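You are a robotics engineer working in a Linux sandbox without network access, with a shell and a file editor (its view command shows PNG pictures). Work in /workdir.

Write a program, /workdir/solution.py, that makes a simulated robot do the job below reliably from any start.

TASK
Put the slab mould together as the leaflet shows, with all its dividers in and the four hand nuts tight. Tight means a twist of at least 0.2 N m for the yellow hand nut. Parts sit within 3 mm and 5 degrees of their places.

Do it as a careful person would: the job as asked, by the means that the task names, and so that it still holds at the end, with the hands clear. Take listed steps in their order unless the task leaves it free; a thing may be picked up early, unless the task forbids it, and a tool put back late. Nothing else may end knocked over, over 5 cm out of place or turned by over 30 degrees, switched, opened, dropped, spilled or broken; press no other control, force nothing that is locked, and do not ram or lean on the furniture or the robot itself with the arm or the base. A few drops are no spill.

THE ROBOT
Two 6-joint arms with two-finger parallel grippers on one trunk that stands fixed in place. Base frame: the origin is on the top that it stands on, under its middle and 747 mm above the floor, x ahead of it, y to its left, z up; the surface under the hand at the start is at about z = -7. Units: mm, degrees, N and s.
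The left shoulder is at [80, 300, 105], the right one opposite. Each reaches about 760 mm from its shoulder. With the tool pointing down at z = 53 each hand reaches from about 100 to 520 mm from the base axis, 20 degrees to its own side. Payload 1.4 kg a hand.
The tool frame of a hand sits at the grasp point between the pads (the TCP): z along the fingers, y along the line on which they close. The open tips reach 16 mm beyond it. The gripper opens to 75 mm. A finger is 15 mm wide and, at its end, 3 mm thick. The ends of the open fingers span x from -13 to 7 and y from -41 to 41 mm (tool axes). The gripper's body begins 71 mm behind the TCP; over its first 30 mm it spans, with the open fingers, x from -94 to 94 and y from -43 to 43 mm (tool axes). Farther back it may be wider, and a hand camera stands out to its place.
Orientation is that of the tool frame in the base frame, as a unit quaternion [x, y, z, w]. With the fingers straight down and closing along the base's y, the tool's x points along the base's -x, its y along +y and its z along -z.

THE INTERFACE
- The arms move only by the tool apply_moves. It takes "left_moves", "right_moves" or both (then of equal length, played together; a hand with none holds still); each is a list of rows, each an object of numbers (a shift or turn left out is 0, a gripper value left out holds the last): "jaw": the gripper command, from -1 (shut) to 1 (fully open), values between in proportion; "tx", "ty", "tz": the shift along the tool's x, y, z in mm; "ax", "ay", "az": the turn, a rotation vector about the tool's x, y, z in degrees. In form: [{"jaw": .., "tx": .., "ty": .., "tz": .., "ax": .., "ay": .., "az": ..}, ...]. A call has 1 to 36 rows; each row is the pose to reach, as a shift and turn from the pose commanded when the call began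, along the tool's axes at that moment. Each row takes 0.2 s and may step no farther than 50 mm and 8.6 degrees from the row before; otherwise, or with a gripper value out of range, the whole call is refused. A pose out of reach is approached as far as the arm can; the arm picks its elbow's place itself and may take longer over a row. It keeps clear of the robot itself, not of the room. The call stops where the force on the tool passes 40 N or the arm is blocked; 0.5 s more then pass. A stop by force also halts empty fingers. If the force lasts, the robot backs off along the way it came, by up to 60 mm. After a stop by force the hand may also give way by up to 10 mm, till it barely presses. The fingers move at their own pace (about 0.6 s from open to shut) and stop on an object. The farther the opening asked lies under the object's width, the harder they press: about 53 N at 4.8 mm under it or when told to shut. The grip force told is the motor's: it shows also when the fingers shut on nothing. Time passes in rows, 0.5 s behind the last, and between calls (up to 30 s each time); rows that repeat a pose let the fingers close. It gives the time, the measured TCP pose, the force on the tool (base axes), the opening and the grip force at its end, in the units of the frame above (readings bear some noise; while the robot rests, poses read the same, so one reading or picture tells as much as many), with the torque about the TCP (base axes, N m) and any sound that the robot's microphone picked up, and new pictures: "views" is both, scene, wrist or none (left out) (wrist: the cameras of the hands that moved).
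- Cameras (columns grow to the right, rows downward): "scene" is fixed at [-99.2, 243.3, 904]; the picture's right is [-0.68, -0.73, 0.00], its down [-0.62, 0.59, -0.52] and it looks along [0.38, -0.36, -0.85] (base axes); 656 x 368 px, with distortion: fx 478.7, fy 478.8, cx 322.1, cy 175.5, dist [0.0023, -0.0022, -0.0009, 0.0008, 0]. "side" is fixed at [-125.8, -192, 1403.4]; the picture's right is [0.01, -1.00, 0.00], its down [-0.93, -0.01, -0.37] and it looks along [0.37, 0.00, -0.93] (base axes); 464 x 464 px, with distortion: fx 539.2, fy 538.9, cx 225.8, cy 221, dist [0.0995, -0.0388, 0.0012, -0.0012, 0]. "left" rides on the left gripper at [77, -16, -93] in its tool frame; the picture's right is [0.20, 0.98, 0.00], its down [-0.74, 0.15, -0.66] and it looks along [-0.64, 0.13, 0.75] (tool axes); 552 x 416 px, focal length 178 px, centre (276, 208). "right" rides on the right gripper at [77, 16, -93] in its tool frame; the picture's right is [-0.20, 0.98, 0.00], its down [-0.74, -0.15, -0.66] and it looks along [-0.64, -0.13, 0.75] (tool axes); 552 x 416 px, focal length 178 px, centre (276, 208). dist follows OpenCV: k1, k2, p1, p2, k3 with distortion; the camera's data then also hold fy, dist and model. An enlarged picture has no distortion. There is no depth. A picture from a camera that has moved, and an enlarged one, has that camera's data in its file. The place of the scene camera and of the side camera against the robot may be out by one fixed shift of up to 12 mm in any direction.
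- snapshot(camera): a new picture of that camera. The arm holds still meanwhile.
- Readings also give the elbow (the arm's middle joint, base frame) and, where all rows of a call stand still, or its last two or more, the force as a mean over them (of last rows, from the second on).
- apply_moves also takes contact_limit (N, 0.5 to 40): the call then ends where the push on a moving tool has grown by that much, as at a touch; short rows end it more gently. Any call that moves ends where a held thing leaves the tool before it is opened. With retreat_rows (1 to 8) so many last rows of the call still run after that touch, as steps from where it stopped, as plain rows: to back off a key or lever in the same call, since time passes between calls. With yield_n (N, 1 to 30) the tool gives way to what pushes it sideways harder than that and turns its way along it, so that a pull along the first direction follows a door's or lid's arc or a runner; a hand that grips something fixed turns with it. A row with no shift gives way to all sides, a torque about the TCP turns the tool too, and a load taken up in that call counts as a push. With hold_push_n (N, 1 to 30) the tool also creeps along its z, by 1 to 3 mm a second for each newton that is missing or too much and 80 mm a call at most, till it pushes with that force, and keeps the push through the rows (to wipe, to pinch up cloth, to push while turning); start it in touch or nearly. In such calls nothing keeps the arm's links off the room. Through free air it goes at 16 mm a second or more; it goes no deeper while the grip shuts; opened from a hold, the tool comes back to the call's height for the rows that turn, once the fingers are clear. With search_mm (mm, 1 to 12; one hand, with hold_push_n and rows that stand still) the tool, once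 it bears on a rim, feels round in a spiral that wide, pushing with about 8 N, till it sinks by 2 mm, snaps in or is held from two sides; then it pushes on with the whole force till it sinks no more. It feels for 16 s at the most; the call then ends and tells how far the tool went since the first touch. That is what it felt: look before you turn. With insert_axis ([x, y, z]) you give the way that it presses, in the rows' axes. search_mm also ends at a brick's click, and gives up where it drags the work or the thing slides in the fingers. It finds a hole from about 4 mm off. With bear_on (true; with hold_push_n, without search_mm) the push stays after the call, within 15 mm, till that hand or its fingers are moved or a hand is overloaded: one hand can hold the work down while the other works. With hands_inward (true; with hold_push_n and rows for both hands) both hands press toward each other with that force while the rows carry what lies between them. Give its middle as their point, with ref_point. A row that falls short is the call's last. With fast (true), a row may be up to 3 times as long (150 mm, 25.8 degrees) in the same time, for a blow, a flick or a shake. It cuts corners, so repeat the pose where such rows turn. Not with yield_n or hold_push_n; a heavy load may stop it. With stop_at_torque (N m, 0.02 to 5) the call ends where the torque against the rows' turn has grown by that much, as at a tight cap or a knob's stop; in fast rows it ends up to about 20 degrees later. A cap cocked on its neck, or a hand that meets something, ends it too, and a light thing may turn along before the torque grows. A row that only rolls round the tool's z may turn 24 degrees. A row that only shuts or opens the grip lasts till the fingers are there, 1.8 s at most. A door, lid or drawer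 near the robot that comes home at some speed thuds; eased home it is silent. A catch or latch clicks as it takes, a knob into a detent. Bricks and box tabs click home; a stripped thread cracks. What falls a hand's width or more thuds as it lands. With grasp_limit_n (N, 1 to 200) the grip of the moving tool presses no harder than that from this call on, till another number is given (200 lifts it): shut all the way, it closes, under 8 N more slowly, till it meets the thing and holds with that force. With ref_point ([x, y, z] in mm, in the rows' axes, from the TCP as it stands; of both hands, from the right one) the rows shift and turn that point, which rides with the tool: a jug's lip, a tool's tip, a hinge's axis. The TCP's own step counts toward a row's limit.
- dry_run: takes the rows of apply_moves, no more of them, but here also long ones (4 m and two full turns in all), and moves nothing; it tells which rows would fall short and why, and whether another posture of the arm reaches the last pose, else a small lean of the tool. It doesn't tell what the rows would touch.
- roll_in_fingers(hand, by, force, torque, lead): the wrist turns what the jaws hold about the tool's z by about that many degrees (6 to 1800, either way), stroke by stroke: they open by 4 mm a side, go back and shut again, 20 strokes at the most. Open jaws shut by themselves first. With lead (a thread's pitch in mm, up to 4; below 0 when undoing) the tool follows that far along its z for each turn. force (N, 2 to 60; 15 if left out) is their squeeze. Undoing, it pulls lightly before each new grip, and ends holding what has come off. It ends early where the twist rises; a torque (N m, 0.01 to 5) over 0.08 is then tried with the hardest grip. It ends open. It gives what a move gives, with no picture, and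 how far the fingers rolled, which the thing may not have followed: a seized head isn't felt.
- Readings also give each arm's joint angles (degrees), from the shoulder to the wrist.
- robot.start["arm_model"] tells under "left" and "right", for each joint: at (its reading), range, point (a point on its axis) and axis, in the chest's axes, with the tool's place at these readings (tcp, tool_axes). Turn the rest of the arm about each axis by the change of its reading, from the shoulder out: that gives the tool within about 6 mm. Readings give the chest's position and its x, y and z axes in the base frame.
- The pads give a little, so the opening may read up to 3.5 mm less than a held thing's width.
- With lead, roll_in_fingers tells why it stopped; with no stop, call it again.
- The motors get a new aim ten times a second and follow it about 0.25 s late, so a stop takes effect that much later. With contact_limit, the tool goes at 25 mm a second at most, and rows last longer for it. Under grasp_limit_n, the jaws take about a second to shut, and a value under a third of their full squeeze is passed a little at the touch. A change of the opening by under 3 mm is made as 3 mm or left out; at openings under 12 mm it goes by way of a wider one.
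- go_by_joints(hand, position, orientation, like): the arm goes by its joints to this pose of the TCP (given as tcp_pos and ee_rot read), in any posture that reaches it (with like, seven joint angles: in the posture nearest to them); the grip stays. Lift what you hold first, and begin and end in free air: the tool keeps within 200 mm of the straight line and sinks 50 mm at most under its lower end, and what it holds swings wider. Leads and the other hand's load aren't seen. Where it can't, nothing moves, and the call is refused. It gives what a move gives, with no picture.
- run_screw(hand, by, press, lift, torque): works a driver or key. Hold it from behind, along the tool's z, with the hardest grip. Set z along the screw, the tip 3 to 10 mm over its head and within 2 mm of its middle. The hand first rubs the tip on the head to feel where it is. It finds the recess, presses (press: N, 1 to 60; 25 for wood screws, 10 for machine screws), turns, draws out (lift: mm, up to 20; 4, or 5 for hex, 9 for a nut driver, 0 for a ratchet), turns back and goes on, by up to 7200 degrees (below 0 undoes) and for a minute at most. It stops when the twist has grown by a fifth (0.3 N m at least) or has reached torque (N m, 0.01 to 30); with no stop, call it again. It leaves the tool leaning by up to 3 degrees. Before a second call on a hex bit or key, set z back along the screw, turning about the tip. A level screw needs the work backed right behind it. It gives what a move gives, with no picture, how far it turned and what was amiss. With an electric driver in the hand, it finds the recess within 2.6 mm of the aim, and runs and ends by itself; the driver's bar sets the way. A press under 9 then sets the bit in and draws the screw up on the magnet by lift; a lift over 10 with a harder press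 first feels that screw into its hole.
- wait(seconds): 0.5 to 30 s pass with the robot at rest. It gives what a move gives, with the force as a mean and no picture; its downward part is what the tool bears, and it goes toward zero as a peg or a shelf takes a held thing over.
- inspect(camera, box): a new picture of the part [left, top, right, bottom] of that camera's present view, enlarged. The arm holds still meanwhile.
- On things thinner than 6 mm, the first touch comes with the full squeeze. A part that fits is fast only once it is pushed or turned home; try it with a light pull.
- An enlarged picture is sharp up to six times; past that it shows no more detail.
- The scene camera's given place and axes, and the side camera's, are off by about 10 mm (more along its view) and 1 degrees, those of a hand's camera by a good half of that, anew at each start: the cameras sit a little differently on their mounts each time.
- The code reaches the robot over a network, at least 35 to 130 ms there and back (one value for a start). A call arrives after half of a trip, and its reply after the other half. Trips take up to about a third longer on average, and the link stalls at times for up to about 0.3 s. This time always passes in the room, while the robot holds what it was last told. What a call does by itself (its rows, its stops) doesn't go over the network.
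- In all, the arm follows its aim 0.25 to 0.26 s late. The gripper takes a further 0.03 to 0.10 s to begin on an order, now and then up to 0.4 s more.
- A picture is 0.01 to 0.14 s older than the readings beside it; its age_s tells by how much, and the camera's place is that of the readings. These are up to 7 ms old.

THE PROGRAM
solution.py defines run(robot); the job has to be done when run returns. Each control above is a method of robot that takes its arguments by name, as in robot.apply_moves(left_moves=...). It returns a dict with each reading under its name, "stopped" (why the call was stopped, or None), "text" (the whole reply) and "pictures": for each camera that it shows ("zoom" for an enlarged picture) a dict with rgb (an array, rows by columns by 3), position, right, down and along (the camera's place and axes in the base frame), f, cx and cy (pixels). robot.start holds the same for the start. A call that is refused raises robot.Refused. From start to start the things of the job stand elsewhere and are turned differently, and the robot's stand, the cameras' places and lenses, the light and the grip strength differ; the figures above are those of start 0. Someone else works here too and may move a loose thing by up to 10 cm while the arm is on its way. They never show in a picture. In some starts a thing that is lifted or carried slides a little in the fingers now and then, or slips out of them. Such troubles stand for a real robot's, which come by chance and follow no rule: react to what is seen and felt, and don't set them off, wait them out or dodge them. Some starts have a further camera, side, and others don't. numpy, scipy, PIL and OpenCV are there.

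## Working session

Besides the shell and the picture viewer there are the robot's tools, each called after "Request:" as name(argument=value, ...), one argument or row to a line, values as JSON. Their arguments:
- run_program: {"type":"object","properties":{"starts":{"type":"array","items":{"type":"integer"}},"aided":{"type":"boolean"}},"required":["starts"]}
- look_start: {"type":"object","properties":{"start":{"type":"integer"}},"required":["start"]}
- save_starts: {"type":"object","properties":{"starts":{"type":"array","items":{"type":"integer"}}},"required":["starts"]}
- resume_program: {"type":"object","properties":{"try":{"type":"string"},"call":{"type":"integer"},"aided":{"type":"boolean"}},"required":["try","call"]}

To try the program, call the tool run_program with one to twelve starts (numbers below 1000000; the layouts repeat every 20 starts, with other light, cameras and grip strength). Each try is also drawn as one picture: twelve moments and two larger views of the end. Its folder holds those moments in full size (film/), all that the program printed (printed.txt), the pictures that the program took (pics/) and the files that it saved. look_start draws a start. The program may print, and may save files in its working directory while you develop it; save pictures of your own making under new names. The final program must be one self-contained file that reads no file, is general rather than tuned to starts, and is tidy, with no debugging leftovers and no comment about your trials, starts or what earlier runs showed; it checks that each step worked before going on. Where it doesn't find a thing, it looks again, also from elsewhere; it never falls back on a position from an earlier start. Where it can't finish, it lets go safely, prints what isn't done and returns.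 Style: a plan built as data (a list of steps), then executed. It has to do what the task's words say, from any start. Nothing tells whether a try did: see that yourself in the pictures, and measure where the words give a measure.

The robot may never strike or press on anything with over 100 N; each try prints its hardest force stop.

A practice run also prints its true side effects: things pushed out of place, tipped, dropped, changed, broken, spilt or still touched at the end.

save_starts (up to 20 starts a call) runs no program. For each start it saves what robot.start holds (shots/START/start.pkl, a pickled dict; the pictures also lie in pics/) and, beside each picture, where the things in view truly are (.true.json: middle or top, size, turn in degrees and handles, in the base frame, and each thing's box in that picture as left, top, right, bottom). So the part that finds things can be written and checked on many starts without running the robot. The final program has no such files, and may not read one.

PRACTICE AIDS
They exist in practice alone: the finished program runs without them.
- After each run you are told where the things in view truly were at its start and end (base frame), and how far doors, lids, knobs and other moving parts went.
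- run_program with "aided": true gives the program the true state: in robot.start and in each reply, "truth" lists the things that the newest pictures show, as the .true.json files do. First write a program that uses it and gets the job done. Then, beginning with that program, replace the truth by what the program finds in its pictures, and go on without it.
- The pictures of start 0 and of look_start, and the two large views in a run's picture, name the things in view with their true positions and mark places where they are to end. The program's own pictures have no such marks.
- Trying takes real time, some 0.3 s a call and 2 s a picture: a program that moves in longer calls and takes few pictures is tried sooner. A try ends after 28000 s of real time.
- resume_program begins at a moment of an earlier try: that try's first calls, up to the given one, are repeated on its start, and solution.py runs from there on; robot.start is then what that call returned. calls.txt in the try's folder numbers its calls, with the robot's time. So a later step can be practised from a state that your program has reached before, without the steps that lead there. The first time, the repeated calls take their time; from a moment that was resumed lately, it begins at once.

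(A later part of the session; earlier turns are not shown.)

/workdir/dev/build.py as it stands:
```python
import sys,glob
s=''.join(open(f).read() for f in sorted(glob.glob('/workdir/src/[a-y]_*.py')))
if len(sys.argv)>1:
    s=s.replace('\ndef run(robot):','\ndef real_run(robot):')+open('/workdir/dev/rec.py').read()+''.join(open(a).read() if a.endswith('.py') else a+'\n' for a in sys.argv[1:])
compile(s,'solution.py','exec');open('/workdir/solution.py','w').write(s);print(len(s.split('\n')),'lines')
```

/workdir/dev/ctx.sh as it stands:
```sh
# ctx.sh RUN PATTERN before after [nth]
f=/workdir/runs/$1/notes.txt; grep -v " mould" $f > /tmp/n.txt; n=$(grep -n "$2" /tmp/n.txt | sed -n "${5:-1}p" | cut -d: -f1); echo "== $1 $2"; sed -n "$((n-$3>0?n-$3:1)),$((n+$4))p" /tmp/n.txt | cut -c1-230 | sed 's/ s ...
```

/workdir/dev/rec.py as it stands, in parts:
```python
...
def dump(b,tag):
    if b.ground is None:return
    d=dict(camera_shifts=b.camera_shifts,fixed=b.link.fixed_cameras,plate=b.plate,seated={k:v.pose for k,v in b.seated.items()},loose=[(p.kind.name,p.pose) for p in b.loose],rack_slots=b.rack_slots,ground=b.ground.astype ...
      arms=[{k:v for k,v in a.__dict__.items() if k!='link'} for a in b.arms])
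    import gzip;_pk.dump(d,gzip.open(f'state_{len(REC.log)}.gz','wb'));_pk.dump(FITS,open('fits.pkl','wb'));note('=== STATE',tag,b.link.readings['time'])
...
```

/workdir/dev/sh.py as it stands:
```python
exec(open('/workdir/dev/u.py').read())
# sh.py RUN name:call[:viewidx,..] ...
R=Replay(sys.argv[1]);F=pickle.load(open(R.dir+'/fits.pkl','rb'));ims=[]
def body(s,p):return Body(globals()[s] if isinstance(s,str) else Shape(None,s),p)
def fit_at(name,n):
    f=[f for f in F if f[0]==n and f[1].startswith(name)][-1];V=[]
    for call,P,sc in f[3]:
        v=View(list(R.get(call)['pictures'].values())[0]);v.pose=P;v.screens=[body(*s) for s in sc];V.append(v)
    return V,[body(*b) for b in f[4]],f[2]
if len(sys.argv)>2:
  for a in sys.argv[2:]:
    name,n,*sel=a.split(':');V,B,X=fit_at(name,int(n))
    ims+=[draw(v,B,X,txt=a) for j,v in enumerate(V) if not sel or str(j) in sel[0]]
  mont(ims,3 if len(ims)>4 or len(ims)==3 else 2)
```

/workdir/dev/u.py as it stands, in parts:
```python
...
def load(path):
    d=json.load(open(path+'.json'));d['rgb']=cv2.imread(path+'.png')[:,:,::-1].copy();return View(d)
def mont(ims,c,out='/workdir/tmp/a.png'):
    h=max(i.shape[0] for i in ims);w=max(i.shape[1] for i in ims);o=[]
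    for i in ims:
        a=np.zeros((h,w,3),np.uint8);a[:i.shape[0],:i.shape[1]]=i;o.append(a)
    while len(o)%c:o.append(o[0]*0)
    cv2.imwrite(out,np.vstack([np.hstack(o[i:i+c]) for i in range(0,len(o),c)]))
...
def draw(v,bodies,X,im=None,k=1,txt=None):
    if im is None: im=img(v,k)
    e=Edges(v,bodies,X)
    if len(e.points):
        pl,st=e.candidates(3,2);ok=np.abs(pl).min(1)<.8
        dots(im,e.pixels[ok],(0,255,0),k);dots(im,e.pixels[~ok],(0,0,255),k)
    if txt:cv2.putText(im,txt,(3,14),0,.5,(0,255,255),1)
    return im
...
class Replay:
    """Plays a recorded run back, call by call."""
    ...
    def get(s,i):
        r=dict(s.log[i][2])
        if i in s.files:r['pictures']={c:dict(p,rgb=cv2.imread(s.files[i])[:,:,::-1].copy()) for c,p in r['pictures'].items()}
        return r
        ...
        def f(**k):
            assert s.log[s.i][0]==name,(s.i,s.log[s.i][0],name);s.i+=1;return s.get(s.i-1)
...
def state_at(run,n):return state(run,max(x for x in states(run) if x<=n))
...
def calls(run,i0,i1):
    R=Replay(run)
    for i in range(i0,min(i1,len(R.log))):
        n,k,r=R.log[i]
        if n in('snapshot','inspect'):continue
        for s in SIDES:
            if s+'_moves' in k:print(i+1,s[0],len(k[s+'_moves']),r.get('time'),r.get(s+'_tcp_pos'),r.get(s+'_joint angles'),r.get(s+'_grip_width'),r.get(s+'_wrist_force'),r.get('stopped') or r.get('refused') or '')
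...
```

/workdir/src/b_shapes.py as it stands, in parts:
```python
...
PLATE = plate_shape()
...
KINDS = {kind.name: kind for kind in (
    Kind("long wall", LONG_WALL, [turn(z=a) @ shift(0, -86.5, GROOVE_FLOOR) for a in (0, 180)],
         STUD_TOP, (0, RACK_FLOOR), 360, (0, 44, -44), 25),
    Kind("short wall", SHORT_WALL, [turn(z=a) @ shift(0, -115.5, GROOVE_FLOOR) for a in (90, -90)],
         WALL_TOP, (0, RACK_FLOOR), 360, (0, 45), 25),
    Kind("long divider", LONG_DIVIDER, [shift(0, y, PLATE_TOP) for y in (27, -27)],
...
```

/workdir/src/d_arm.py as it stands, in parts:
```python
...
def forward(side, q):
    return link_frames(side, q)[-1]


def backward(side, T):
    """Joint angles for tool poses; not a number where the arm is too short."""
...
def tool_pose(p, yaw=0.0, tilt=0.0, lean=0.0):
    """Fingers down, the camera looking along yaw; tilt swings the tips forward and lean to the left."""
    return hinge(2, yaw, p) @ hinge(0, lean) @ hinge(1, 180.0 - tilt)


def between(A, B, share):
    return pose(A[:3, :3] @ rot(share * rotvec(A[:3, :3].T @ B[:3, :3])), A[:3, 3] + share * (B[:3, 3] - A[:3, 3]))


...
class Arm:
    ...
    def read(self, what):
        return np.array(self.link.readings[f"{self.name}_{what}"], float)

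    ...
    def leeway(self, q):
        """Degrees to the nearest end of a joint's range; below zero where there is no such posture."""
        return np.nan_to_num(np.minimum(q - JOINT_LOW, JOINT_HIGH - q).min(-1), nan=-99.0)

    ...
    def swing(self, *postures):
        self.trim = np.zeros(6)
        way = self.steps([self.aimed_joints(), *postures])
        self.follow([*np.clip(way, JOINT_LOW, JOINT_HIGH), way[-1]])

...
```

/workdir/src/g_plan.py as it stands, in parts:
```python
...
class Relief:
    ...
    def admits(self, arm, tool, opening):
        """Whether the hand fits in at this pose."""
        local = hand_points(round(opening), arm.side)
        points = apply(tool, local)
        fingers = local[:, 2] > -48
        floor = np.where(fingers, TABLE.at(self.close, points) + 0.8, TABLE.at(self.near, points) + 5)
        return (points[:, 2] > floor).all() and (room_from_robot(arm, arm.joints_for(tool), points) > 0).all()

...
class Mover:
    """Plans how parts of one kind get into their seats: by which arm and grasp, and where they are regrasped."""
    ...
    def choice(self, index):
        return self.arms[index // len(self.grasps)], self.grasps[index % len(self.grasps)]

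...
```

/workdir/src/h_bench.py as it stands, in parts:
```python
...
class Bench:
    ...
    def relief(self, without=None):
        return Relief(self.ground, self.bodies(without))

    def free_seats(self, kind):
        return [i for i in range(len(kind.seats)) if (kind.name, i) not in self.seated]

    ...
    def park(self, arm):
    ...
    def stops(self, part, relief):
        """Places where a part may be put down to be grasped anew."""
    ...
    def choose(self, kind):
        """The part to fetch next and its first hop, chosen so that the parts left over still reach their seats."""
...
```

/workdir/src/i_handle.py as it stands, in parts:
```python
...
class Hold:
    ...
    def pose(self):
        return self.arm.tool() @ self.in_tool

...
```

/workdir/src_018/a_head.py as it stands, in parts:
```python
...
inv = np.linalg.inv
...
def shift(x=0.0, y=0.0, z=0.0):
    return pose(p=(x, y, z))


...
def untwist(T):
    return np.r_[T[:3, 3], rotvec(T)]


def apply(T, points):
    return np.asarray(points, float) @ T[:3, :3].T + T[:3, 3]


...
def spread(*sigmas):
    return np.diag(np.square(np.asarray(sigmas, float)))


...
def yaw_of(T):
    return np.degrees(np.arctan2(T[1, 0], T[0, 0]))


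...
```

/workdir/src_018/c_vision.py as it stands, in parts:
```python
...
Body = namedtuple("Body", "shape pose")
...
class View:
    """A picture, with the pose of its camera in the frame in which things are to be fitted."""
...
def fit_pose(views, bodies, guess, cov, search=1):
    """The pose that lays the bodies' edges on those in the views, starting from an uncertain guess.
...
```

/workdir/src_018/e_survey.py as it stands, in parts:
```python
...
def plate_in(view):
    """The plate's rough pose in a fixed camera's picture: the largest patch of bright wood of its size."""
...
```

View /workdir/tmp/a.png

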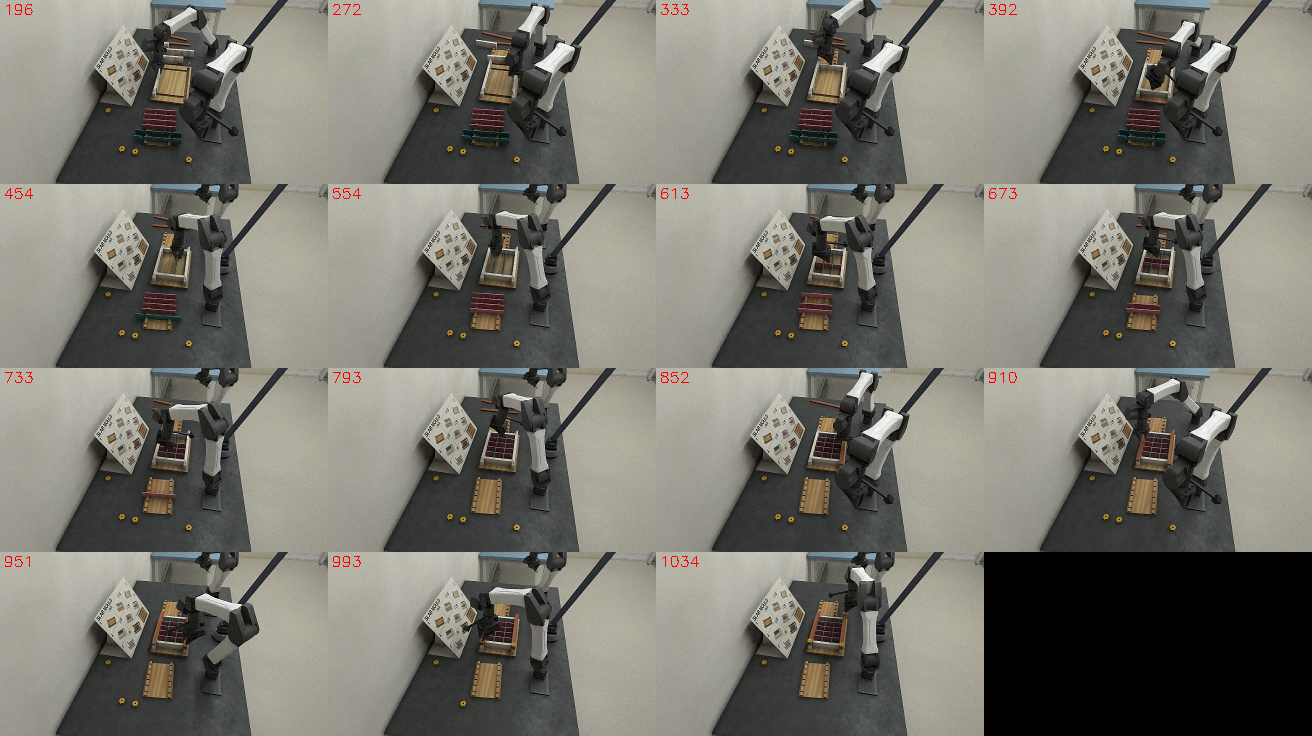

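```bash
cd /workdir && ls shots | wc -l; ls shots/1 shots/1/pics; python3 - <<'EOF'
import json,glob
for s in (1,21,4,24,18,38):
    d=json.load(open(glob.glob(f'/workdir/shots/{s}/pics/*scene.true.json')[0]))
    T=d if isinstance(d,list) else d.get('things',d)
    if s==1:print(str(d)[:700])
    print(s,[(t['name'][:7],[round(x) for x in t['middle'][:2]]) for t in T if 'nut' in t['name'] or 'wall' in t['name']])
EOF
cat > tmp/t.py <<'EOF'
exec(open('/workdir/dev/u.py').read())
R=Replay('021_start76');ims=[]
print([(i,l[0],l[1].get('camera')) for i,l in enumerate(R.log[:24])])
idx=[i for i in R.files if R.log[i][1]['camera'] in('scene','side')]
for i,j in zip(idx[:8:2],idx[1:8:2]):
    v=View(list(R.get(i)['pictures'].values())[0]);c=View(list(R.get(j)['pictures'].values())[0]);G=plate_in(v);B=[Body(PLATE,np.eye(4))]
    F=[fit_pose([c],B,g,spread(8,8,.1,.6,.6,2)) for g in G];print([(g[:2,3],round(yaw_of(g)),round(f.support,2)) for g,f in zip(G,F)])
    ims+=[draw(v,B,G[0]),draw(c,B,F[0].pose)]
mont(ims[:6],2)
EOF
python3 tmp/t.py
```

```text
40
shots/1:
pics
start.pkl

shots/1/pics:
000_left.json
000_left.png
000_left.true.json
000_right.json
000_right.png
000_right.true.json
000_scene.json
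000_scene.png
000_scene.true.json
000_side.json
000_side.png
000_side.true.json
{'time_s': 0.0, 'things': [{'name': 'long mould wall', 'centre': [305.0, -269.0, 31.0], 'size': [302.0, 15.0, 48.0], 'yaw': 0.0, 'tilt': 0, 'foot_top_z': [7.0, 55.0], 'box': [300, 226, 406, 293]}, {'name': 'short mould wall', 'centre': [467.0, 105.0, 23.0], 'size': [164.0, 15.0, 48.0], 'yaw': 90.0, 'tilt': 0, 'foot_top_z': [-1.0, 47.0], 'box': [314, 137, 334, 167]}, {'name': 'long mould wall', 'centre': [305.0, -227.0, 31.0], 'size': [302.0, 15.0, 48.0], 'yaw': 0.0, 'tilt': 0, 'foot_top_z': [7.0, 55.0], 'box': [304, 216, 398, 274]}, {'name': 'short mould wall', 'centre': [306.0, -143.0, 31.0], 'size': [164.0, 15.0, 48.0], 'yaw': 0.0, 'tilt': 0, 'foot_top_z': [7.0, 55.0], 'box': [318, 206, 35
[(0, 'snapshot', 'left'), (1, 'snapshot', 'right'), (2, 'apply_moves', None), (3, 'apply_moves', None), (4, 'snapshot', 'scene'), (5, 'inspect', 'scene'), (6, 'snapshot', 'side'), (7, 'inspect', 'side'), (8, 'apply_moves', None), (9, 'apply_moves', None), (10, 'snapshot', 'scene'), (11, 'inspect', 'scene'), (12, 'snapshot', 'side'), (13, 'inspect', 'side'), (14, 'apply_moves', None), (15, 'apply_moves', None), (16, 'snapshot', 'scene'), (17, 'inspect', 'scene'), (18, 'snapshot', 'side'), (19, 'inspect', 'side'), (20, 'apply_moves', None), (21, 'apply_moves', None), (22, 'apply_moves', None), (23, 'apply_moves', None)]
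[(array([312.,  94.]), 90, 0.39), (array([316.,  94.]), 92, 0.23), (array([316.,  94.]), 94, 0.23)]
[(array([232., 150.]), 82, 0.05), (array([232., 150.]), 80, 0.04), (array([232., 146.]), 84, 0.12)]
[(array([248.,  34.]), 90, 0.12), (array([244.,  34.]), 88, 0.11), (array([236.,  34.]), 84, 0.05)]
[(array([252., 170.]), 58, 0.1), (array([252., 162.]), 60, 0.09), (array([260., 162.]), 64, 0.1)]Traceback (most recent call last):
  File "<stdin>", line 6, in <module>
KeyError: 'middle'
```

View /workdir/tmp/a.png

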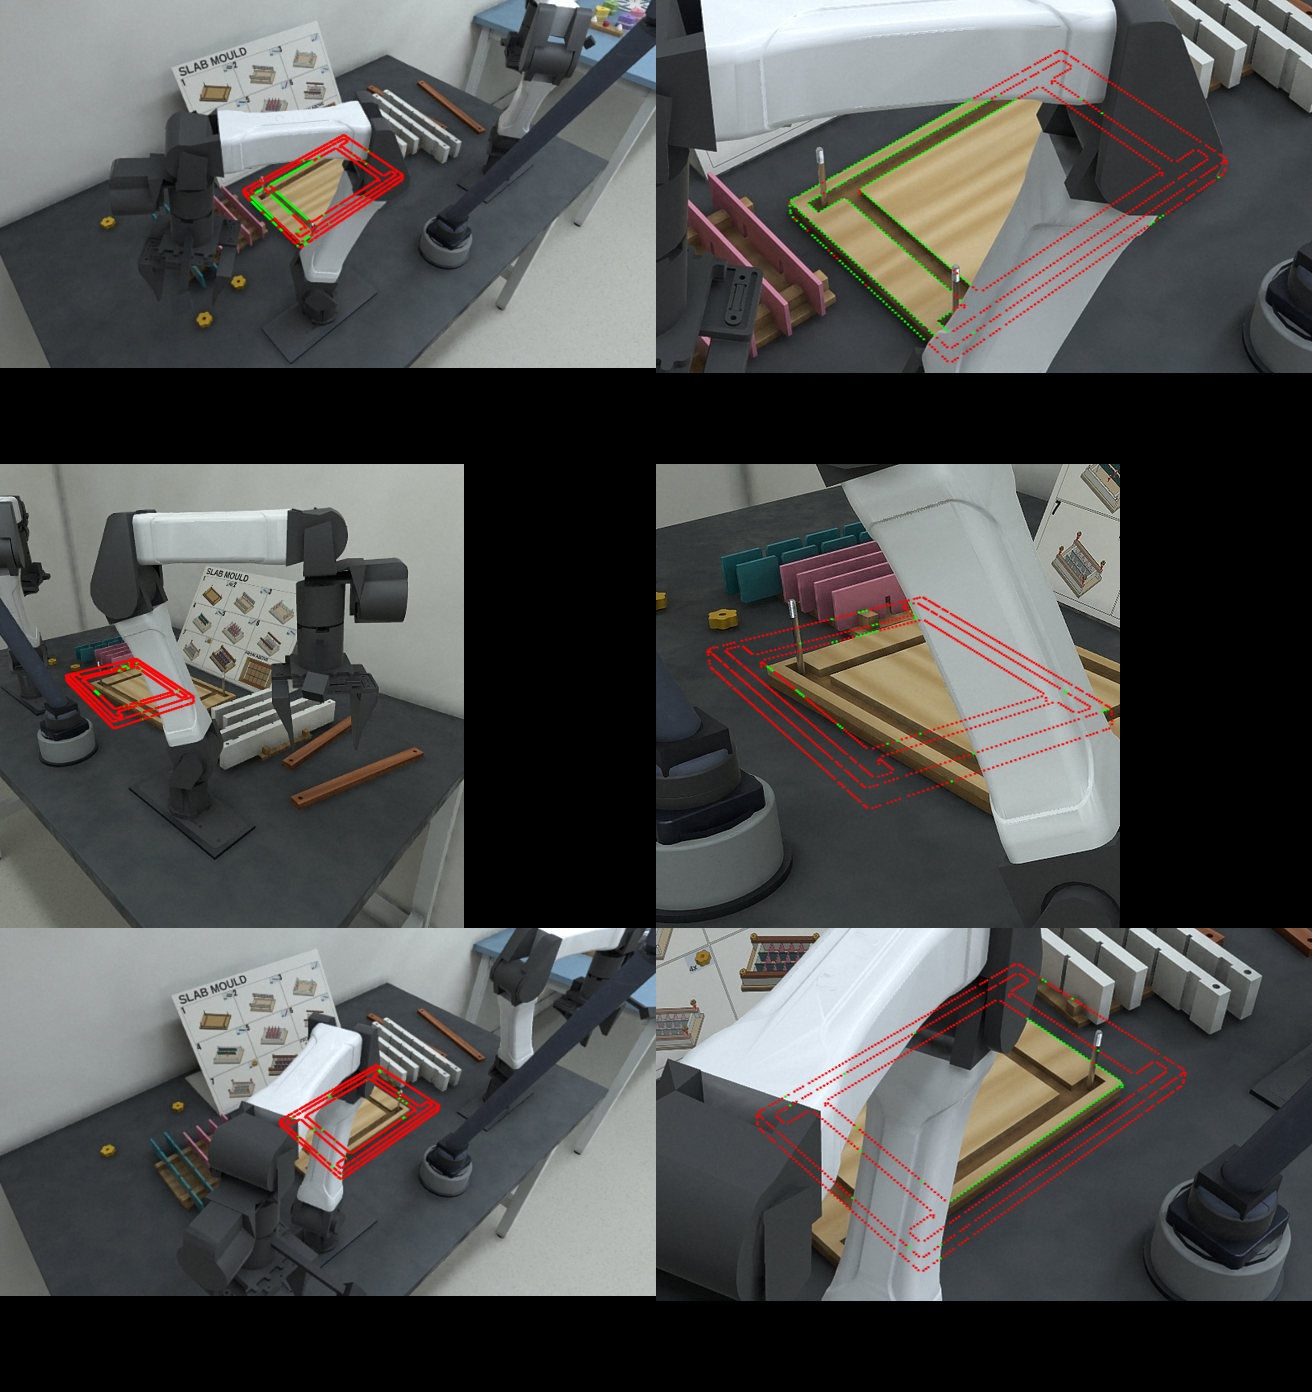

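```bash
cd /workdir && grep " hop " runs/021_start64/notes.txt; cat > tmp/t.py <<'EOF'
import sys;sys.argv=['x'];__name__='x'
exec(open('/workdir/dev/pl.py').read())
b=state_at('021_start64',9999);k=KINDS['long wall']
p=[p for p in b.loose if p.kind is k][0];print(p.pose[:3,3],yaw_of(p.pose),b.plate[:3,3],yaw_of(b.plate),b.free_seats(k))
fb=Mover.first_block;n=[0]
def f(self,places,chain):
    r=fb(self,places,chain);n[0]+=1
    if n[0]<12 or n[0]%150==0:
        arm,g=self.choice(r[1]) if r else (None,None)
        print(n,[(a,g,c,places[c][:2,3].round(),round(yaw_of(places[c]))) for a,g,c in chain],r, r and self.relief.admits(arm,places[r[0]]@g,31))
    return r
Mover.first_block=f
print(len(b.stops(p,b.relief(p))))
try:print(b.choose(k))
except Trouble as e:print(e,n)
EOF
python3 tmp/t.py; dev/ctx.sh 021_start66 "does not go" 42 3 | grep -v " sight "
```

```text
140 hop long wall right [ 0.    0.   41.92  0.   -7.    0.  ] 0 [265.83 -24.23  12.  ]
[ 306.27 -493.85    0.  ] -179.91600004381593 [179.43 -27.57   0.  ] 91.98554199763491 [1]
384
[1] [(0, 57, 1, array([ 93., -31.]), -88)] (1, 57) False
[2] [(0, 56, 1, array([ 93., -31.]), -88)] (1, 56) False
[3] [(0, 59, 1, array([ 93., -31.]), -88)] (1, 59) False
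[4] [(0, 73, 1, array([ 93., -31.]), -88)] (1, 73) False
[5] [(0, 89, 1, array([ 93., -31.]), -88)] (1, 89) False
[6] [(0, 72, 1, array([ 93., -31.]), -88)] (1, 72) False
[7] [(0, 88, 1, array([ 93., -31.]), -88)] (1, 88) False
[8] [(0, 60, 1, array([ 93., -31.]), -88)] (1, 60) False
[9] [(0, 75, 1, array([ 93., -31.]), -88)] (1, 75) False
[10] [(0, 91, 1, array([ 93., -31.]), -88)] (1, 91) False
[11] [(0, 76, 1, array([ 93., -31.]), -88)] (1, 76) False
no way was found to bring a long wall to its seat [56]
== 021_start66 does not go
369 held 0.74 [-3.27 0.28 3.85 -0.94 3.96 -0.38]
369 end [-0.82 -0.68 1.69 -0.8 0.17 5.52]
379 held 0.79 [-1.82 0.48 1.59 0.05 3.39 -0.08]
379 lined up [ 1.81 1.01 74.02 1.83 -0.63 70.9 ]
388 held 0.84 [-2.22 0.4 1.78 -0.04 3.35 -0.11]
388 at mouth [ 0.48 0.66 -7.38 0.49 -0. -8.62] [-6.8 -4.5 -5.9]
389 down [ 0.31 0.12 47.88 0.31 0.15 48.05] [-7.7 -3.8 -5.3]
390 down [ 1.84 2.37 35.51 1.84 0.39 35.29] [-1.2 -1. -3.2]
391 down [-0.05 -0.8 24.65 -0.05 -0.52 23.42] [ 5. 2.8 -0.7]
392 down [ 1.63 1.42 11.82 1.64 -0.07 11.28] [ 2.1 1.2 -1.5]
393 down [1.58 1.6 3.65 1.59 0.59 1.75] [-0.8 -1.7 -1.7]
394 down [1.16 0.72 1.48 1.16 0.67 1.75] [-2.7 -0.8 -0.5]
402 held 0.72 [-3.64 0.34 3.76 -0.79 4.17 -0.41]
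402 end [-0.51 -0.59 1.14 -0.48 0.29 5.65]
403 down [-0.27 -0.54 2.81 -0.27 -0.22 4.35] [4.4 4.6 2.6]
411 held 0.75 [-3.81 0.18 3.86 -1.06 4.62 -0.37]
411 end [-0.42 -0.77 1.16 -0.39 0.11 5.48]
421 held 0.8 [-1.69 0.5 1.28 0.09 4.08 -0.03]
421 lined up [ 1.21 1.55 72.58 1.23 0.06 69.27]
430 held 0.85 [-2.67 0.32 1.79 -0.07 3.95 -0.14]
430 at mouth [ 0. 0.16 -6.37 0.01 0.26 -8.62] [-0.8 -0.7 -2.3]
431 down [ 1.63 1.41 48.39 1.63 0.77 47.88] [-1.3 -1.9 -1.5]
432 down [ 0.07 -1.01 36.03 0.07 -0.66 34.07] [6.7 4. 0.1]
433 down [ 1.65 2.62 24.38 1.66 1.18 22.42] [5.4 1.6 0. ]
434 down [-0.8 -1.18 11.57 -0.79 -0.49 10.37] [-5.2 -2.6 -3.3]
435 down [0.98 2.08 4. 0.99 0.83 1.76] [ 2. 1. -0.4]
436 down [0.63 1.36 0.51 0.63 0.74 0.86] [-2.2 -1.7 -1.4]
437 down [0.6 0.97 1.19 0.6 0.66 0.48] [3.3 2.7 2.4]
445 held 0.73 [-4.07 0.32 3.82 -0.85 4.92 -0.43]
445 end [-0.58 -0.74 0.99 -0.54 0.23 5.55]
446 down [ 0.22 -0.31 3.62 0.22 0.21 2.65] [3.7 2. 1.9]
454 held 0.78 [-4.73 0.16 3.89 -1.07 5.89 -0.45]
454 end [-0.53 -0.72 1.17 -0.51 -0.06 5.06]
454 ! TROUBLE 472.0 the long wall does not go into its seat
459 set down [-1.09 -0.29 4.16 -0.01 -0.13 -0.26]
528 ! in seat long wall 0 0.25 452 [ 1.12 -3.66 18.2 2.14 1.07 -0.48]
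528 ! in seat long wall 1 0.32 444 [ 2.08 -0.61 -6.13 -1.54 0.87 0.36]
```

```bash
cd /workdir && grep -E " hop | end | left " runs/021_start66/notes.txt | head -24 | cut -c1-130; grep -E "^44[0-5] " runs/021_start66/notes.txt | cut -c1-150; python3 dev/sh.py 021_start66 sight:445
```

```text
140 hop long wall right [  0.     0.    43.02   0.   -22.     0.  ] 0 [435.95 -17.44  12.  ]
190 end [-1.21 -0.16  1.15 -1.17  0.8   5.59]
199 end [-1.09 -0.74  0.69 -1.05  0.8   5.24]
233 end [-1.   -0.65  2.11 -0.98  0.39  5.71]
242 end [-0.89 -0.55  3.5  -0.88  0.34  5.92]
275 end [-1.11 -0.44  0.84 -1.05  0.88  6.47]
284 end [-1.16 -0.85  0.82 -1.11  0.89  6.05]
318 end [-1.07 -0.86  1.47 -1.04  0.87  5.96]
327 end [-1.16 -0.83  2.21 -1.13  0.74  5.86]
360 end [-0.81 -0.57  2.3  -0.79  0.37  5.57]
369 end [-0.82 -0.68  1.69 -0.8   0.17  5.52]
402 end [-0.51 -0.59  1.14 -0.48  0.29  5.65]
411 end [-0.42 -0.77  1.16 -0.39  0.11  5.48]
445 end [-0.58 -0.74  0.99 -0.54  0.23  5.55]
454 end [-0.53 -0.72  1.17 -0.51 -0.06  5.06]
528 hop long wall right [  0.     0.    43.02   0.   -22.     0.  ] 0 [436.8  -17.41  12.  ]
579 end [-1.06 -0.28  1.66 -1.02  0.6   6.27]
588 end [-1.05 -0.63  0.85 -1.    0.54  6.15]
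622 end [-0.53  0.08  2.44 -0.53 -0.24  1.23]
633 left [-0.51  0.69  0.06 -0.51  0.08  0.24]
633 hop long wall right [ 0.    0.   41.92  0.   -7.    0.  ] None [ 140. -530.    0.]
649 hop long wall right [  0.     0.    41.92  10.99  -0.   179.66] 1 [266.2    3.91  12.  ]
700 end [ 0.09  0.21  1.52  0.09 -0.13  2.05]
711 left [ 0.26  0.23  0.62  0.26 -0.22  0.61]
441 mould:scene sup 0.96 n 641 [-0.14  0.1  -0.12  0.    0.01 -0.02]
443 mould:side sup 0.79 n 365 [-0.61 -0.89  2.27  0.07  0.06  0.19]
445 mould:left sup 0.99 n 351 [-1.28  2.86 -2.72  0.1  -0.3  -0.28]
445 sight sup 0.73 n 413 sd [0.17 0.1  0.13 0.14 0.09 0.03] [-1.54  0.32  1.93 -0.83  0.97 -0.46]
445 held 0.73 [-4.07  0.32  3.82 -0.85  4.92 -0.43]
445 end [-0.58 -0.74  0.99 -0.54  0.23  5.55]
```

View /workdir/tmp/a.png

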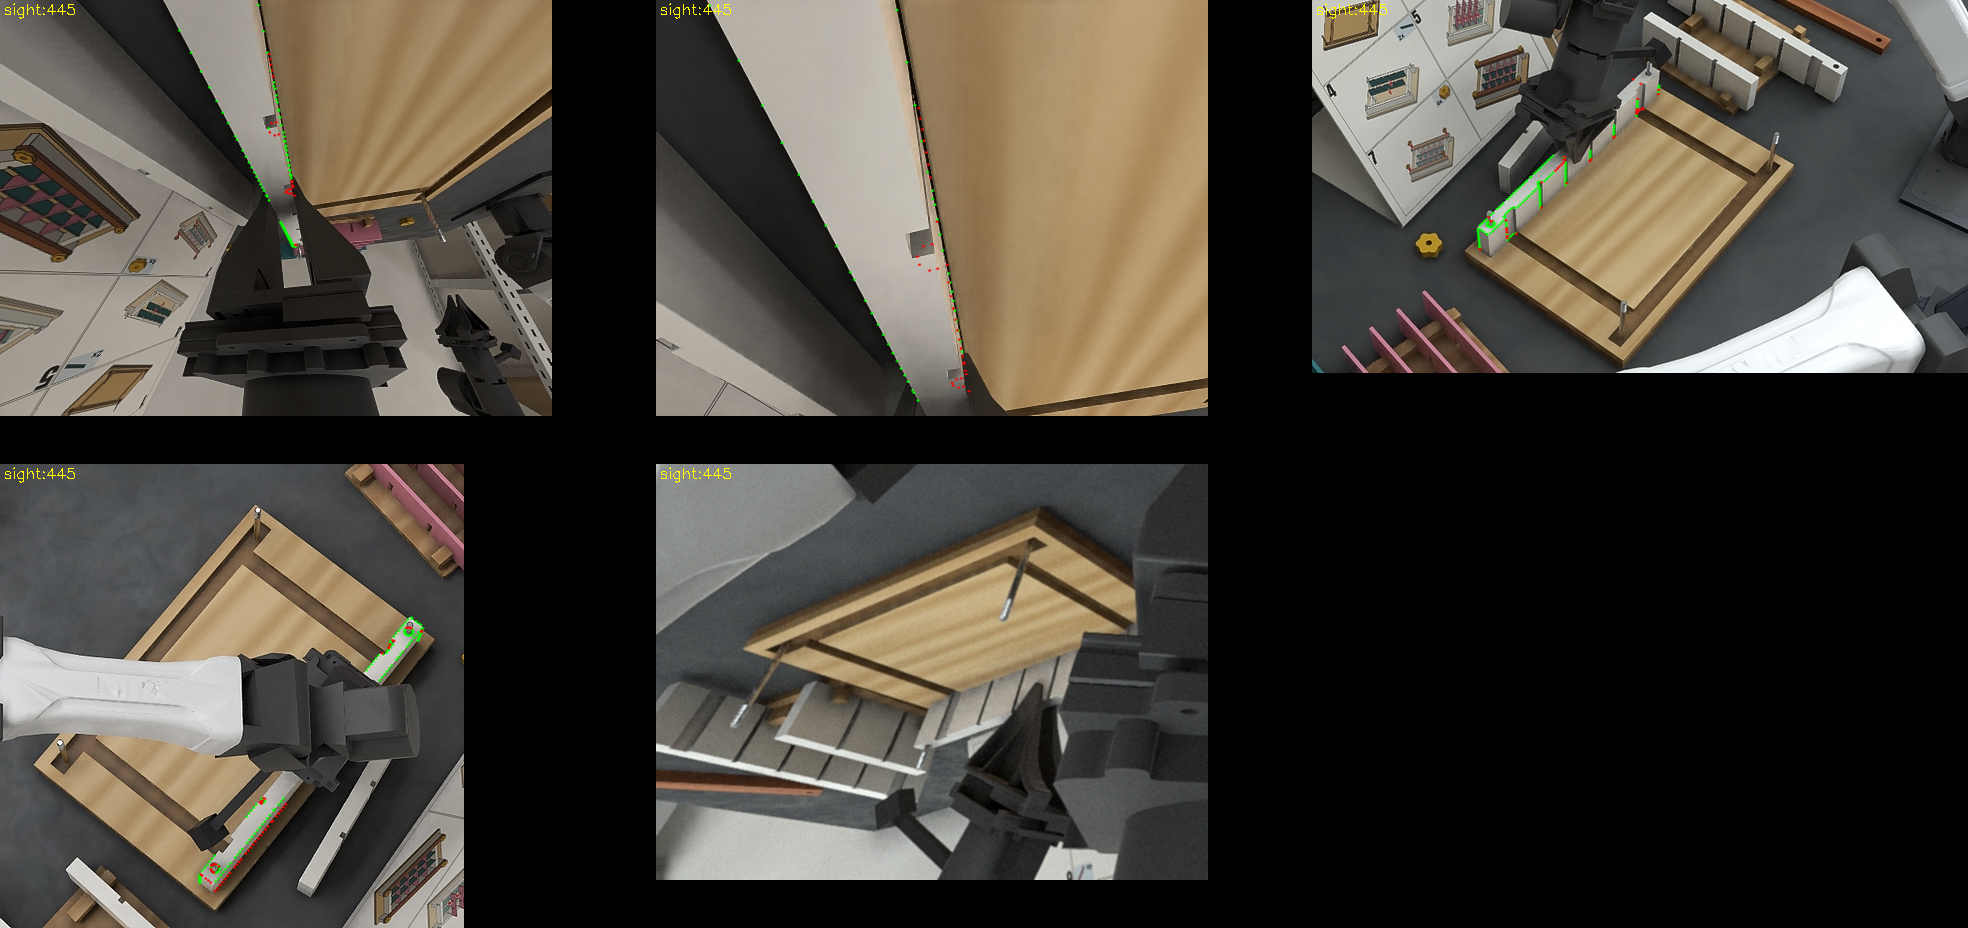

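```bash
cd /workdir && cat > dev/m6.py <<'EOF'
def dev_main(robot):
    b=Bench(robot)
    for a in b.arms:b.park(a)
    rng=np.random.default_rng(1);out=[];t0=_time.time()
    for a in b.arms[::-1]:
      for base,lo,hi,n in (((300,300,150),(90,120,8),(290,480,130),260),((260,0,150),(50,-230,8),(230,130,130),260)):
        S=np.array([1,a.side,1]);T0=tool_pose(S*base,-a.side*(0 if base[1] else 55))
        a.swing(np.r_[backward(a.side,T0)[0],-10,100,85,90,0],backward(a.side,T0));c=0
        while c<n*(1 if a.side<0 else .5):
            T=tool_pose(S*rng.uniform(lo,hi),rng.uniform(-180,180),rng.uniform(-20,35),rng.uniform(-6,6));q=backward(a.side,T)
            if a.leeway(q)<0:continue
            c+=1
            way=[between(a.aim,shift(z=150-T[2,3])@T,.5),shift(z=150-T[2,3])@T,T] if c%2 else [T]
            rows=[dict(zip(("tx","ty","tz","ax","ay","az"),untwist(inv(a.aim)@W).tolist())) for W in way]
            try:r=robot.dry_run(**{a.name+'_moves':rows})
            except robot.Refused as e:r={'text':'REF '+str(e)}
            out.append((a.side,a.aim,way,r))
      b.park(a)
    _pk.dump(out,open('dry.pkl','wb'));print(_time.time()-t0)
note=lambda *a:None
EOF
python3 dev/build.py dev/m6.py; cat > tmp/t.py <<'EOF'
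exec(open('/workdir/dev/u.py').read())
calls('021_start65',386,395);calls('021_start65',813,822)
EOF
python3 tmp/t.py
```

```text
2223 lines
387 r 15 416.6 [370.0, 68.1, 81.6] [50.1, 55.0, 0.0, 32.6, 84.5, 101.3, 45.5] 20.4 [0.1, -0.5, 0.1] 
390 r 1 417.7 [371.5, 72.9, 78.6] [50.3, 56.8, 0.0, 29.8, 85.3, 101.3, 45.8] 20.4 [-1.9, -2.3, -2.6] 
391 r 3 419.0 [373.4, 75.8, 43.4] [50.4, 55.0, 0.0, 41.4, 75.7, 101.3, 45.9] 20.4 [-1.1, -1.5, -0.9] 
392 r 9 421.4 [374.3, 76.6, 44.6] [50.5, 55.0, 0.0, 41.2, 75.7, 101.7, 46.0] 20.4 [0.2, 0.8, -0.6] 
393 r 9 423.8 [373.3, 76.0, 37.4] [50.5, 54.9, 0.0, 42.9, 74.4, 101.8, 46.1] 20.4 [1.5, 1.3, 0.1] 
394 l 1 424.6 [127.6, 503.1, 185.4] [-59.8, -19.8, 0.0, 107.5, 85.3, 90.1, -99.6] 14.1 [-0.3, 0.1, -0.5] 
395 r 1 425.4 [372.6, 75.5, 36.2] [50.6, 54.7, 0.0, 43.6, 74.1, 101.8, 46.1] 20.4 [-0.5, -1.7, -0.5] 
814 r 20 802.2 [412.1, 44.1, 70.9] [46.4, 49.5, 0.0, 45.6, 71.8, 105.8, 40.3] 20.0 [0.4, 0.3, -1.1] 
817 r 1 803.2 [412.1, 43.3, 74.1] [46.4, 48.4, 0.0, 46.9, 71.1, 106.0, 40.9] 20.0 [0.6, 1.2, -0.8] 
818 r 3 804.5 [411.5, 42.1, 44.5] [46.3, 47.6, 0.0, 55.2, 64.0, 106.0, 41.1] 20.0 [1.2, 2.4, 0.5] 
819 r 9 806.9 [412.1, 41.4, 41.4] [46.3, 47.2, 0.0, 56.6, 62.7, 106.2, 41.1] 20.0 [1.7, 1.3, -0.4] 
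820 r 9 809.3 [417.5, 40.0, 46.3] [45.7, 47.3, 0.0, 55.4, 63.2, 106.2, 41.0] 20.0 [-1.2, -1.4, 0.2] 
821 l 1 810.1 [128.3, 502.4, 186.9] [-59.5, -19.6, 0.0, 107.1, 85.7, 90.1, -99.4] 14.1 [-0.6, 0.2, -0.9] 
822 r 1 811.0 [417.5, 39.4, 46.2] [45.7, 47.3, 0.0, 55.4, 63.3, 106.2, 40.9] 20.0 [-0.4, -1.2, 0.4] 
```

Request:
run_program(
  starts=[64],
)

```text
start 64: the program ran to its end; ended at 48 s after 265 calls; force stops 0; side effects: none; picture: runs/022_start64/film.png
truly, at the start (base frame, mm): long mould wall middle [317.0, -490.0, 17.0], turned -180.0 degrees; short mould wall middle [232.0, -272.0, 25.0], turned 6.0 degrees; long mould wall middle [343.0, -139.0, 17.0], turned 93.0 degrees; short mould wall middle [228.0, -230.0, 25.0], turned 6.0 degrees; long divider middle [233.0, 340.0, 21.0], turned -1.0 degrees; long divider middle [233.0, 308.0, 21.0], turned -1.0 degrees; short divider middle [232.0, 276.0, 21.0], turned -1.0 degrees; short divider middle [232.0, 244.0, 21.0], turned -1.0 degrees; short divider middle [231.0, 212.0, 21.0], turned -1.0 degrees; short divider middle [231.0, 180.0, 21.0], turned -1.0 degrees; clamp bar middle [284.0, -434.0, -1.0], turned 2.0 degrees; clamp bar middle [258.0, -542.0, -1.0], turned 5.0 degrees; yellow hand nut middle [275.0, 421.0, 0.0], turned 164.0 degrees; yellow hand nut middle [161.0, 470.0, 0.0], turned 71.0 degrees; yellow hand nut middle [356.0, 199.0, 0.0], turned -81.0 degrees; yellow hand nut middle [333.0, 387.0, 0.0], turned -86.0 degrees
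truly, at the end (base frame, mm): long mould wall middle [317.0, -490.0, 17.0], turned -180.0 degrees; short mould wall middle [232.0, -272.0, 25.0], turned 6.0 degrees; long mould wall middle [343.0, -139.0, 17.0], turned 93.0 degrees; short mould wall middle [228.0, -230.0, 25.0], turned 6.0 degrees; long divider middle [233.0, 340.0, 21.0], turned -1.0 degrees; long divider middle [233.0, 308.0, 21.0], turned -1.0 degrees; short divider middle [232.0, 276.0, 21.0], turned -1.0 degrees; short divider middle [232.0, 244.0, 21.0], turned -1.0 degrees; short divider middle [231.0, 212.0, 21.0], turned -1.0 degrees; short divider middle [231.0, 180.0, 21.0], turned -1.0 degrees; clamp bar middle [284.0, -434.0, -1.0], turned 2.0 degrees; clamp bar middle [258.0, -542.0, -1.0], turned 5.0 degrees; yellow hand nut middle [275.0, 421.0, 0.0], turned 164.0 degrees; yellow hand nut middle [161.0, 470.0, 0.0], turned 71.0 degrees; yellow hand nut middle [356.0, 199.0, 0.0], turned -81.0 degrees; yellow hand nut middle [333.0, 387.0, 0.0], turned -86.0 degrees
^^^^
  File "solution.py", line 745, in swing
    self.follow([*np.clip(way, JOINT_LOW, JOINT_HIGH), way[-1]])
    ~~~~~~~~~~~^^^^^^^^^^^^^^^^^^^^^^^^^^^^^^^^^^^^^^^^^^^^^^^^^
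  File "solution.py", line 737, in follow
    raise Trouble(f"the {self.name} arm can't reach there")
<run_path>.Trouble: the right arm can't reach there

real s 40 cpu 1 calls 265
```

```bash
cd /workdir && cat > tmp/t.py <<'EOF'
exec(open('/workdir/dev/u.py').read())
R=Replay('022_start64');D=[l for l in R.log if l[0]=='dry_run'];print(len(D),D[0][2].keys())
for l in D[:14]:print(l[2].get('text',l[2])[:420])
EOF
python3 tmp/t.py
```

```text
260 dict_keys(['stopped', 'text', 'right hand would fall short', 'pictures'])
right hand would fall short: row 2 (row 2: joint 4 at its end (1 is at the shoulder); short by 54.0 mm and 6.0 degrees; another posture of the arm reaches the last pose)
every row is in reach
every row is in reach
every row is in reach
every row is in reach
every row is in reach
every row is in reach
every row is in reach
every row is in reach
every row is in reach
right hand would fall short: row 2, 3 (row 2: joint 4 at its end (1 is at the shoulder); short by 58.0 mm and 18.0 degrees; no clear posture reaches the last pose from here)
every row is in reach
every row is in reach
every row is in reach
```

```bash
cd /workdir && cat > dev/m6.py <<'EOF'
def dev_main(robot):
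    b=Bench(robot)
    for a in b.arms:b.park(a)
    rng=np.random.default_rng(int(robot.start['left_tcp_pos'][0]*10));out=[];t0=_time.time()
    for a in b.arms[::-1]:
      a.jaw=41.
      for h,lo,hi,n in ((0,(60,120,8),(290,480,140),500),(55,(20,-300,8),(330,130,140),500)):
        S=np.array([1,a.side,1]);q0=np.array([h,22,68,85,90,0.])
        a.swing(np.r_[h,-10,100,85,90,0],q0);c=0
        while c<n:
            T=tool_pose(S*rng.uniform(lo,hi),rng.uniform(-180,180),rng.uniform(-20,40),rng.uniform(-6,6));q=backward(a.side,T)
            if a.leeway(q)<0:continue
            c+=1
            Q=q0+(q-q0)*np.linspace(0,1,25)[1:,None]**.6;way=forward(a.side,Q)
            rows=[dict(zip(("tx","ty","tz","ax","ay","az"),untwist(inv(a.aim)@W).tolist())) for W in way]
            try:r=robot.robot.dry_run(**{a.name+'_moves':rows})
            except robot.Refused as e:r={'text':'REF '+str(e)}
            out.append((a.side,Q,r['text']))
      b.park(a)
    _pk.dump(out,open('dry.pkl','wb'));print(_time.time()-t0)
note=lambda *a:None
EOF
python3 dev/build.py dev/m6.py
```

```text
2224 lines
```

Request:
run_program(
  starts=[64,76],
)

```text
start 64: the program ran to its end; ended at 319 s after 2010 calls; force stops 0; side effects: none; picture: runs/023_start64/film.png
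truly, at the start (base frame, mm): long mould wall middle [317.0, -490.0, 17.0], turned -180.0 degrees; short mould wall middle [232.0, -272.0, 25.0], turned 6.0 degrees; long mould wall middle [343.0, -139.0, 17.0], turned 93.0 degrees; short mould wall middle [228.0, -230.0, 25.0], turned 6.0 degrees; long divider middle [233.0, 340.0, 21.0], turned -1.0 degrees; long divider middle [233.0, 308.0, 21.0], turned -1.0 degrees; short divider middle [232.0, 276.0, 21.0], turned -1.0 degrees; short divider middle [232.0, 244.0, 21.0], turned -1.0 degrees; short divider middle [231.0, 212.0, 21.0], turned -1.0 degrees; short divider middle [231.0, 180.0, 21.0], turned -1.0 degrees; clamp bar middle [284.0, -434.0, -1.0], turned 2.0 degrees; clamp bar middle [258.0, -542.0, -1.0], turned 5.0 degrees; yellow hand nut middle [275.0, 421.0, 0.0], turned 164.0 degrees; yellow hand nut middle [161.0, 470.0, 0.0], turned 71.0 degrees; yellow hand nut middle [356.0, 199.0, 0.0], turned -81.0 degrees; yellow hand nut middle [333.0, 387.0, 0.0], turned -86.0 degrees
truly, at the end (base frame, mm): long mould wall middle [317.0, -490.0, 17.0], turned -180.0 degrees; short mould wall middle [232.0, -272.0, 25.0], turned 6.0 degrees; long mould wall middle [343.0, -139.0, 17.0], turned 93.0 degrees; short mould wall middle [228.0, -230.0, 25.0], turned 6.0 degrees; long divider middle [233.0, 340.0, 21.0], turned -1.0 degrees; long divider middle [233.0, 308.0, 21.0], turned -1.0 degrees; short divider middle [232.0, 276.0, 21.0], turned -1.0 degrees; short divider middle [232.0, 244.0, 21.0], turned -1.0 degrees; short divider middle [231.0, 212.0, 21.0], turned -1.0 degrees; short divider middle [231.0, 180.0, 21.0], turned -1.0 degrees; clamp bar middle [284.0, -434.0, -1.0], turned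 2.0 degrees; clamp bar middle [258.0, -542.0, -1.0], turned 5.0 degrees; yellow hand nut middle [275.0, 421.0, 0.0], turned 164.0 degrees; yellow hand nut middle [161.0, 470.0, 0.0], turned 71.0 degrees; yellow hand nut middle [356.0, 199.0, 0.0], turned -81.0 degrees; yellow hand nut middle [333.0, 387.0, 0.0], turned -86.0 degrees
292.1628713607788
real s 297 cpu 9 calls 10

start 76: the program ran to its end; ended at 190 s after 2010 calls; force stops 0; side effects: none; picture: runs/023_start76/film.png
truly, at the start (base frame, mm): long mould wall middle [315.0, -290.0, 27.0], turned -8.0 degrees; short mould wall middle [327.0, -207.0, 27.0], turned -8.0 degrees; long mould wall middle [321.0, -249.0, 27.0], turned -8.0 degrees; short mould wall middle [332.0, -165.0, 27.0], turned -8.0 degrees; long divider middle [352.0, 441.0, 23.0], turned -1.0 degrees; long divider middle [352.0, 409.0, 23.0], turned -1.0 degrees; short divider middle [351.0, 377.0, 23.0], turned -1.0 degrees; short divider middle [351.0, 345.0, 23.0], turned -1.0 degrees; short divider middle [351.0, 313.0, 23.0], turned -1.0 degrees; short divider middle [351.0, 281.0, 23.0], turned -1.0 degrees; clamp bar middle [330.0, -460.0, 1.0], turned -15.0 degrees; clamp bar middle [409.0, -347.0, 1.0], turned -180.0 degrees; yellow hand nut middle [560.0, 331.0, 1.0], turned 56.0 degrees; yellow hand nut middle [529.0, 518.0, 1.0], turned -13.0 degrees; yellow hand nut middle [182.0, 478.0, 1.0], turned -28.0 degrees; yellow hand nut middle [209.0, 385.0, 1.0], turned 93.0 degrees
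truly, at the end (base frame, mm): long mould wall middle [315.0, -290.0, 27.0], turned -8.0 degrees; short mould wall middle [327.0, -207.0, 27.0], turned -8.0 degrees; long mould wall middle [321.0, -249.0, 27.0], turned -8.0 degrees; short mould wall middle [332.0, -165.0, 27.0], turned -8.0 degrees; long divider middle [352.0, 441.0, 23.0], turned -1.0 degrees; long divider middle [352.0, 409.0, 23.0], turned -1.0 degrees; short divider middle [351.0, 377.0, 23.0], turned -1.0 degrees; short divider middle [351.0, 345.0, 23.0], turned -1.0 degrees; short divider middle [351.0, 313.0, 23.0], turned -1.0 degrees; short divider middle [351.0, 281.0, 23.0], turned -1.0 degrees; clamp bar middle [330.0, -460.0, 1.0], turned -15.0 degrees; clamp bar middle [409.0, -347.0, 1.0], turned -180.0 degrees; yellow hand nut middle [560.0, 331.0, 1.0], turned 56.0 degrees; yellow hand nut middle [529.0, 518.0, 1.0], turned -13.0 degrees; yellow hand nut middle [182.0, 478.0, 1.0], turned -28.0 degrees; yellow hand nut middle [209.0, 385.0, 1.0], turned 93.0 degrees
234.2381374835968
real s 238 cpu 9 calls 10
```

```bash
cd /workdir && cat > dev/dry.py <<'EOF'
exec(open('/workdir/dev/u.py').read())
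import re,collections
free=[];hit=[];C=collections.Counter()
for run in ('023_start64','023_start76'):
    for side,Q,t in pickle.load(open(f'runs/{run}/dry.pkl','rb')):
        m=re.search(r'\(row (\d+): ([^;]*);',t);C[run,m.group(2) if m else t[:30]]+=1
        if 'REF' in t:continue
        n=int(m.group(1))-1 if m else len(Q)
        free+=[(side,q) for q in Q[max(n-8,0):max(n-(1 if m else 0),0)]]
        if m and 'meet' in m.group(2):hit.append((side,Q[n],m.group(2),Q[n-1]))
EOF
cat > tmp/t.py <<'EOF'
exec(open('/workdir/dev/dry.py').read())
print(C)
im=np.full((900,1500,3),255,np.uint8)
def pts(side,q):
    T=forward(side,q);return apply(T,[(77,-16*side,-93),(0,0,0),(-44,0,-120)])*(1,side,1)
def put(side,q,col):
    for j,p in enumerate(pts(side,q)):cv2.circle(im,(int(100+j*500+p[0]),int(520-p[1])),1 if col==(200,200,200) else 2,col,-1)
for s,q in free:put(s,q,(200,200,200))
for s,q,w,_ in hit:put(s,q,(0,0,255) if 'body' in w else (255,0,0) if 'other' in w else (0,160,0))
cv2.imwrite('tmp/a.png',im)
EOF
python3 tmp/t.py
```

```text
Counter({('023_start76', 'every row is in reach'): 1684, ('023_start64', 'every row is in reach'): 1644, ('023_start64', "the arm would meet the robot's body"): 303, ('023_start76', "the arm would meet the robot's body"): 265, ('023_start64', 'the arm would meet the other arm'): 41, ('023_start76', 'the arm would meet the other arm'): 39, ('023_start64', 'joint 6 at its end (1 is at the shoulder)'): 12, ('023_start76', 'joint 6 at its end (1 is at the shoulder)'): 11, ('023_start76', 'joint 4, 6 at its end (1 is at the shoulder)'): 1})
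```

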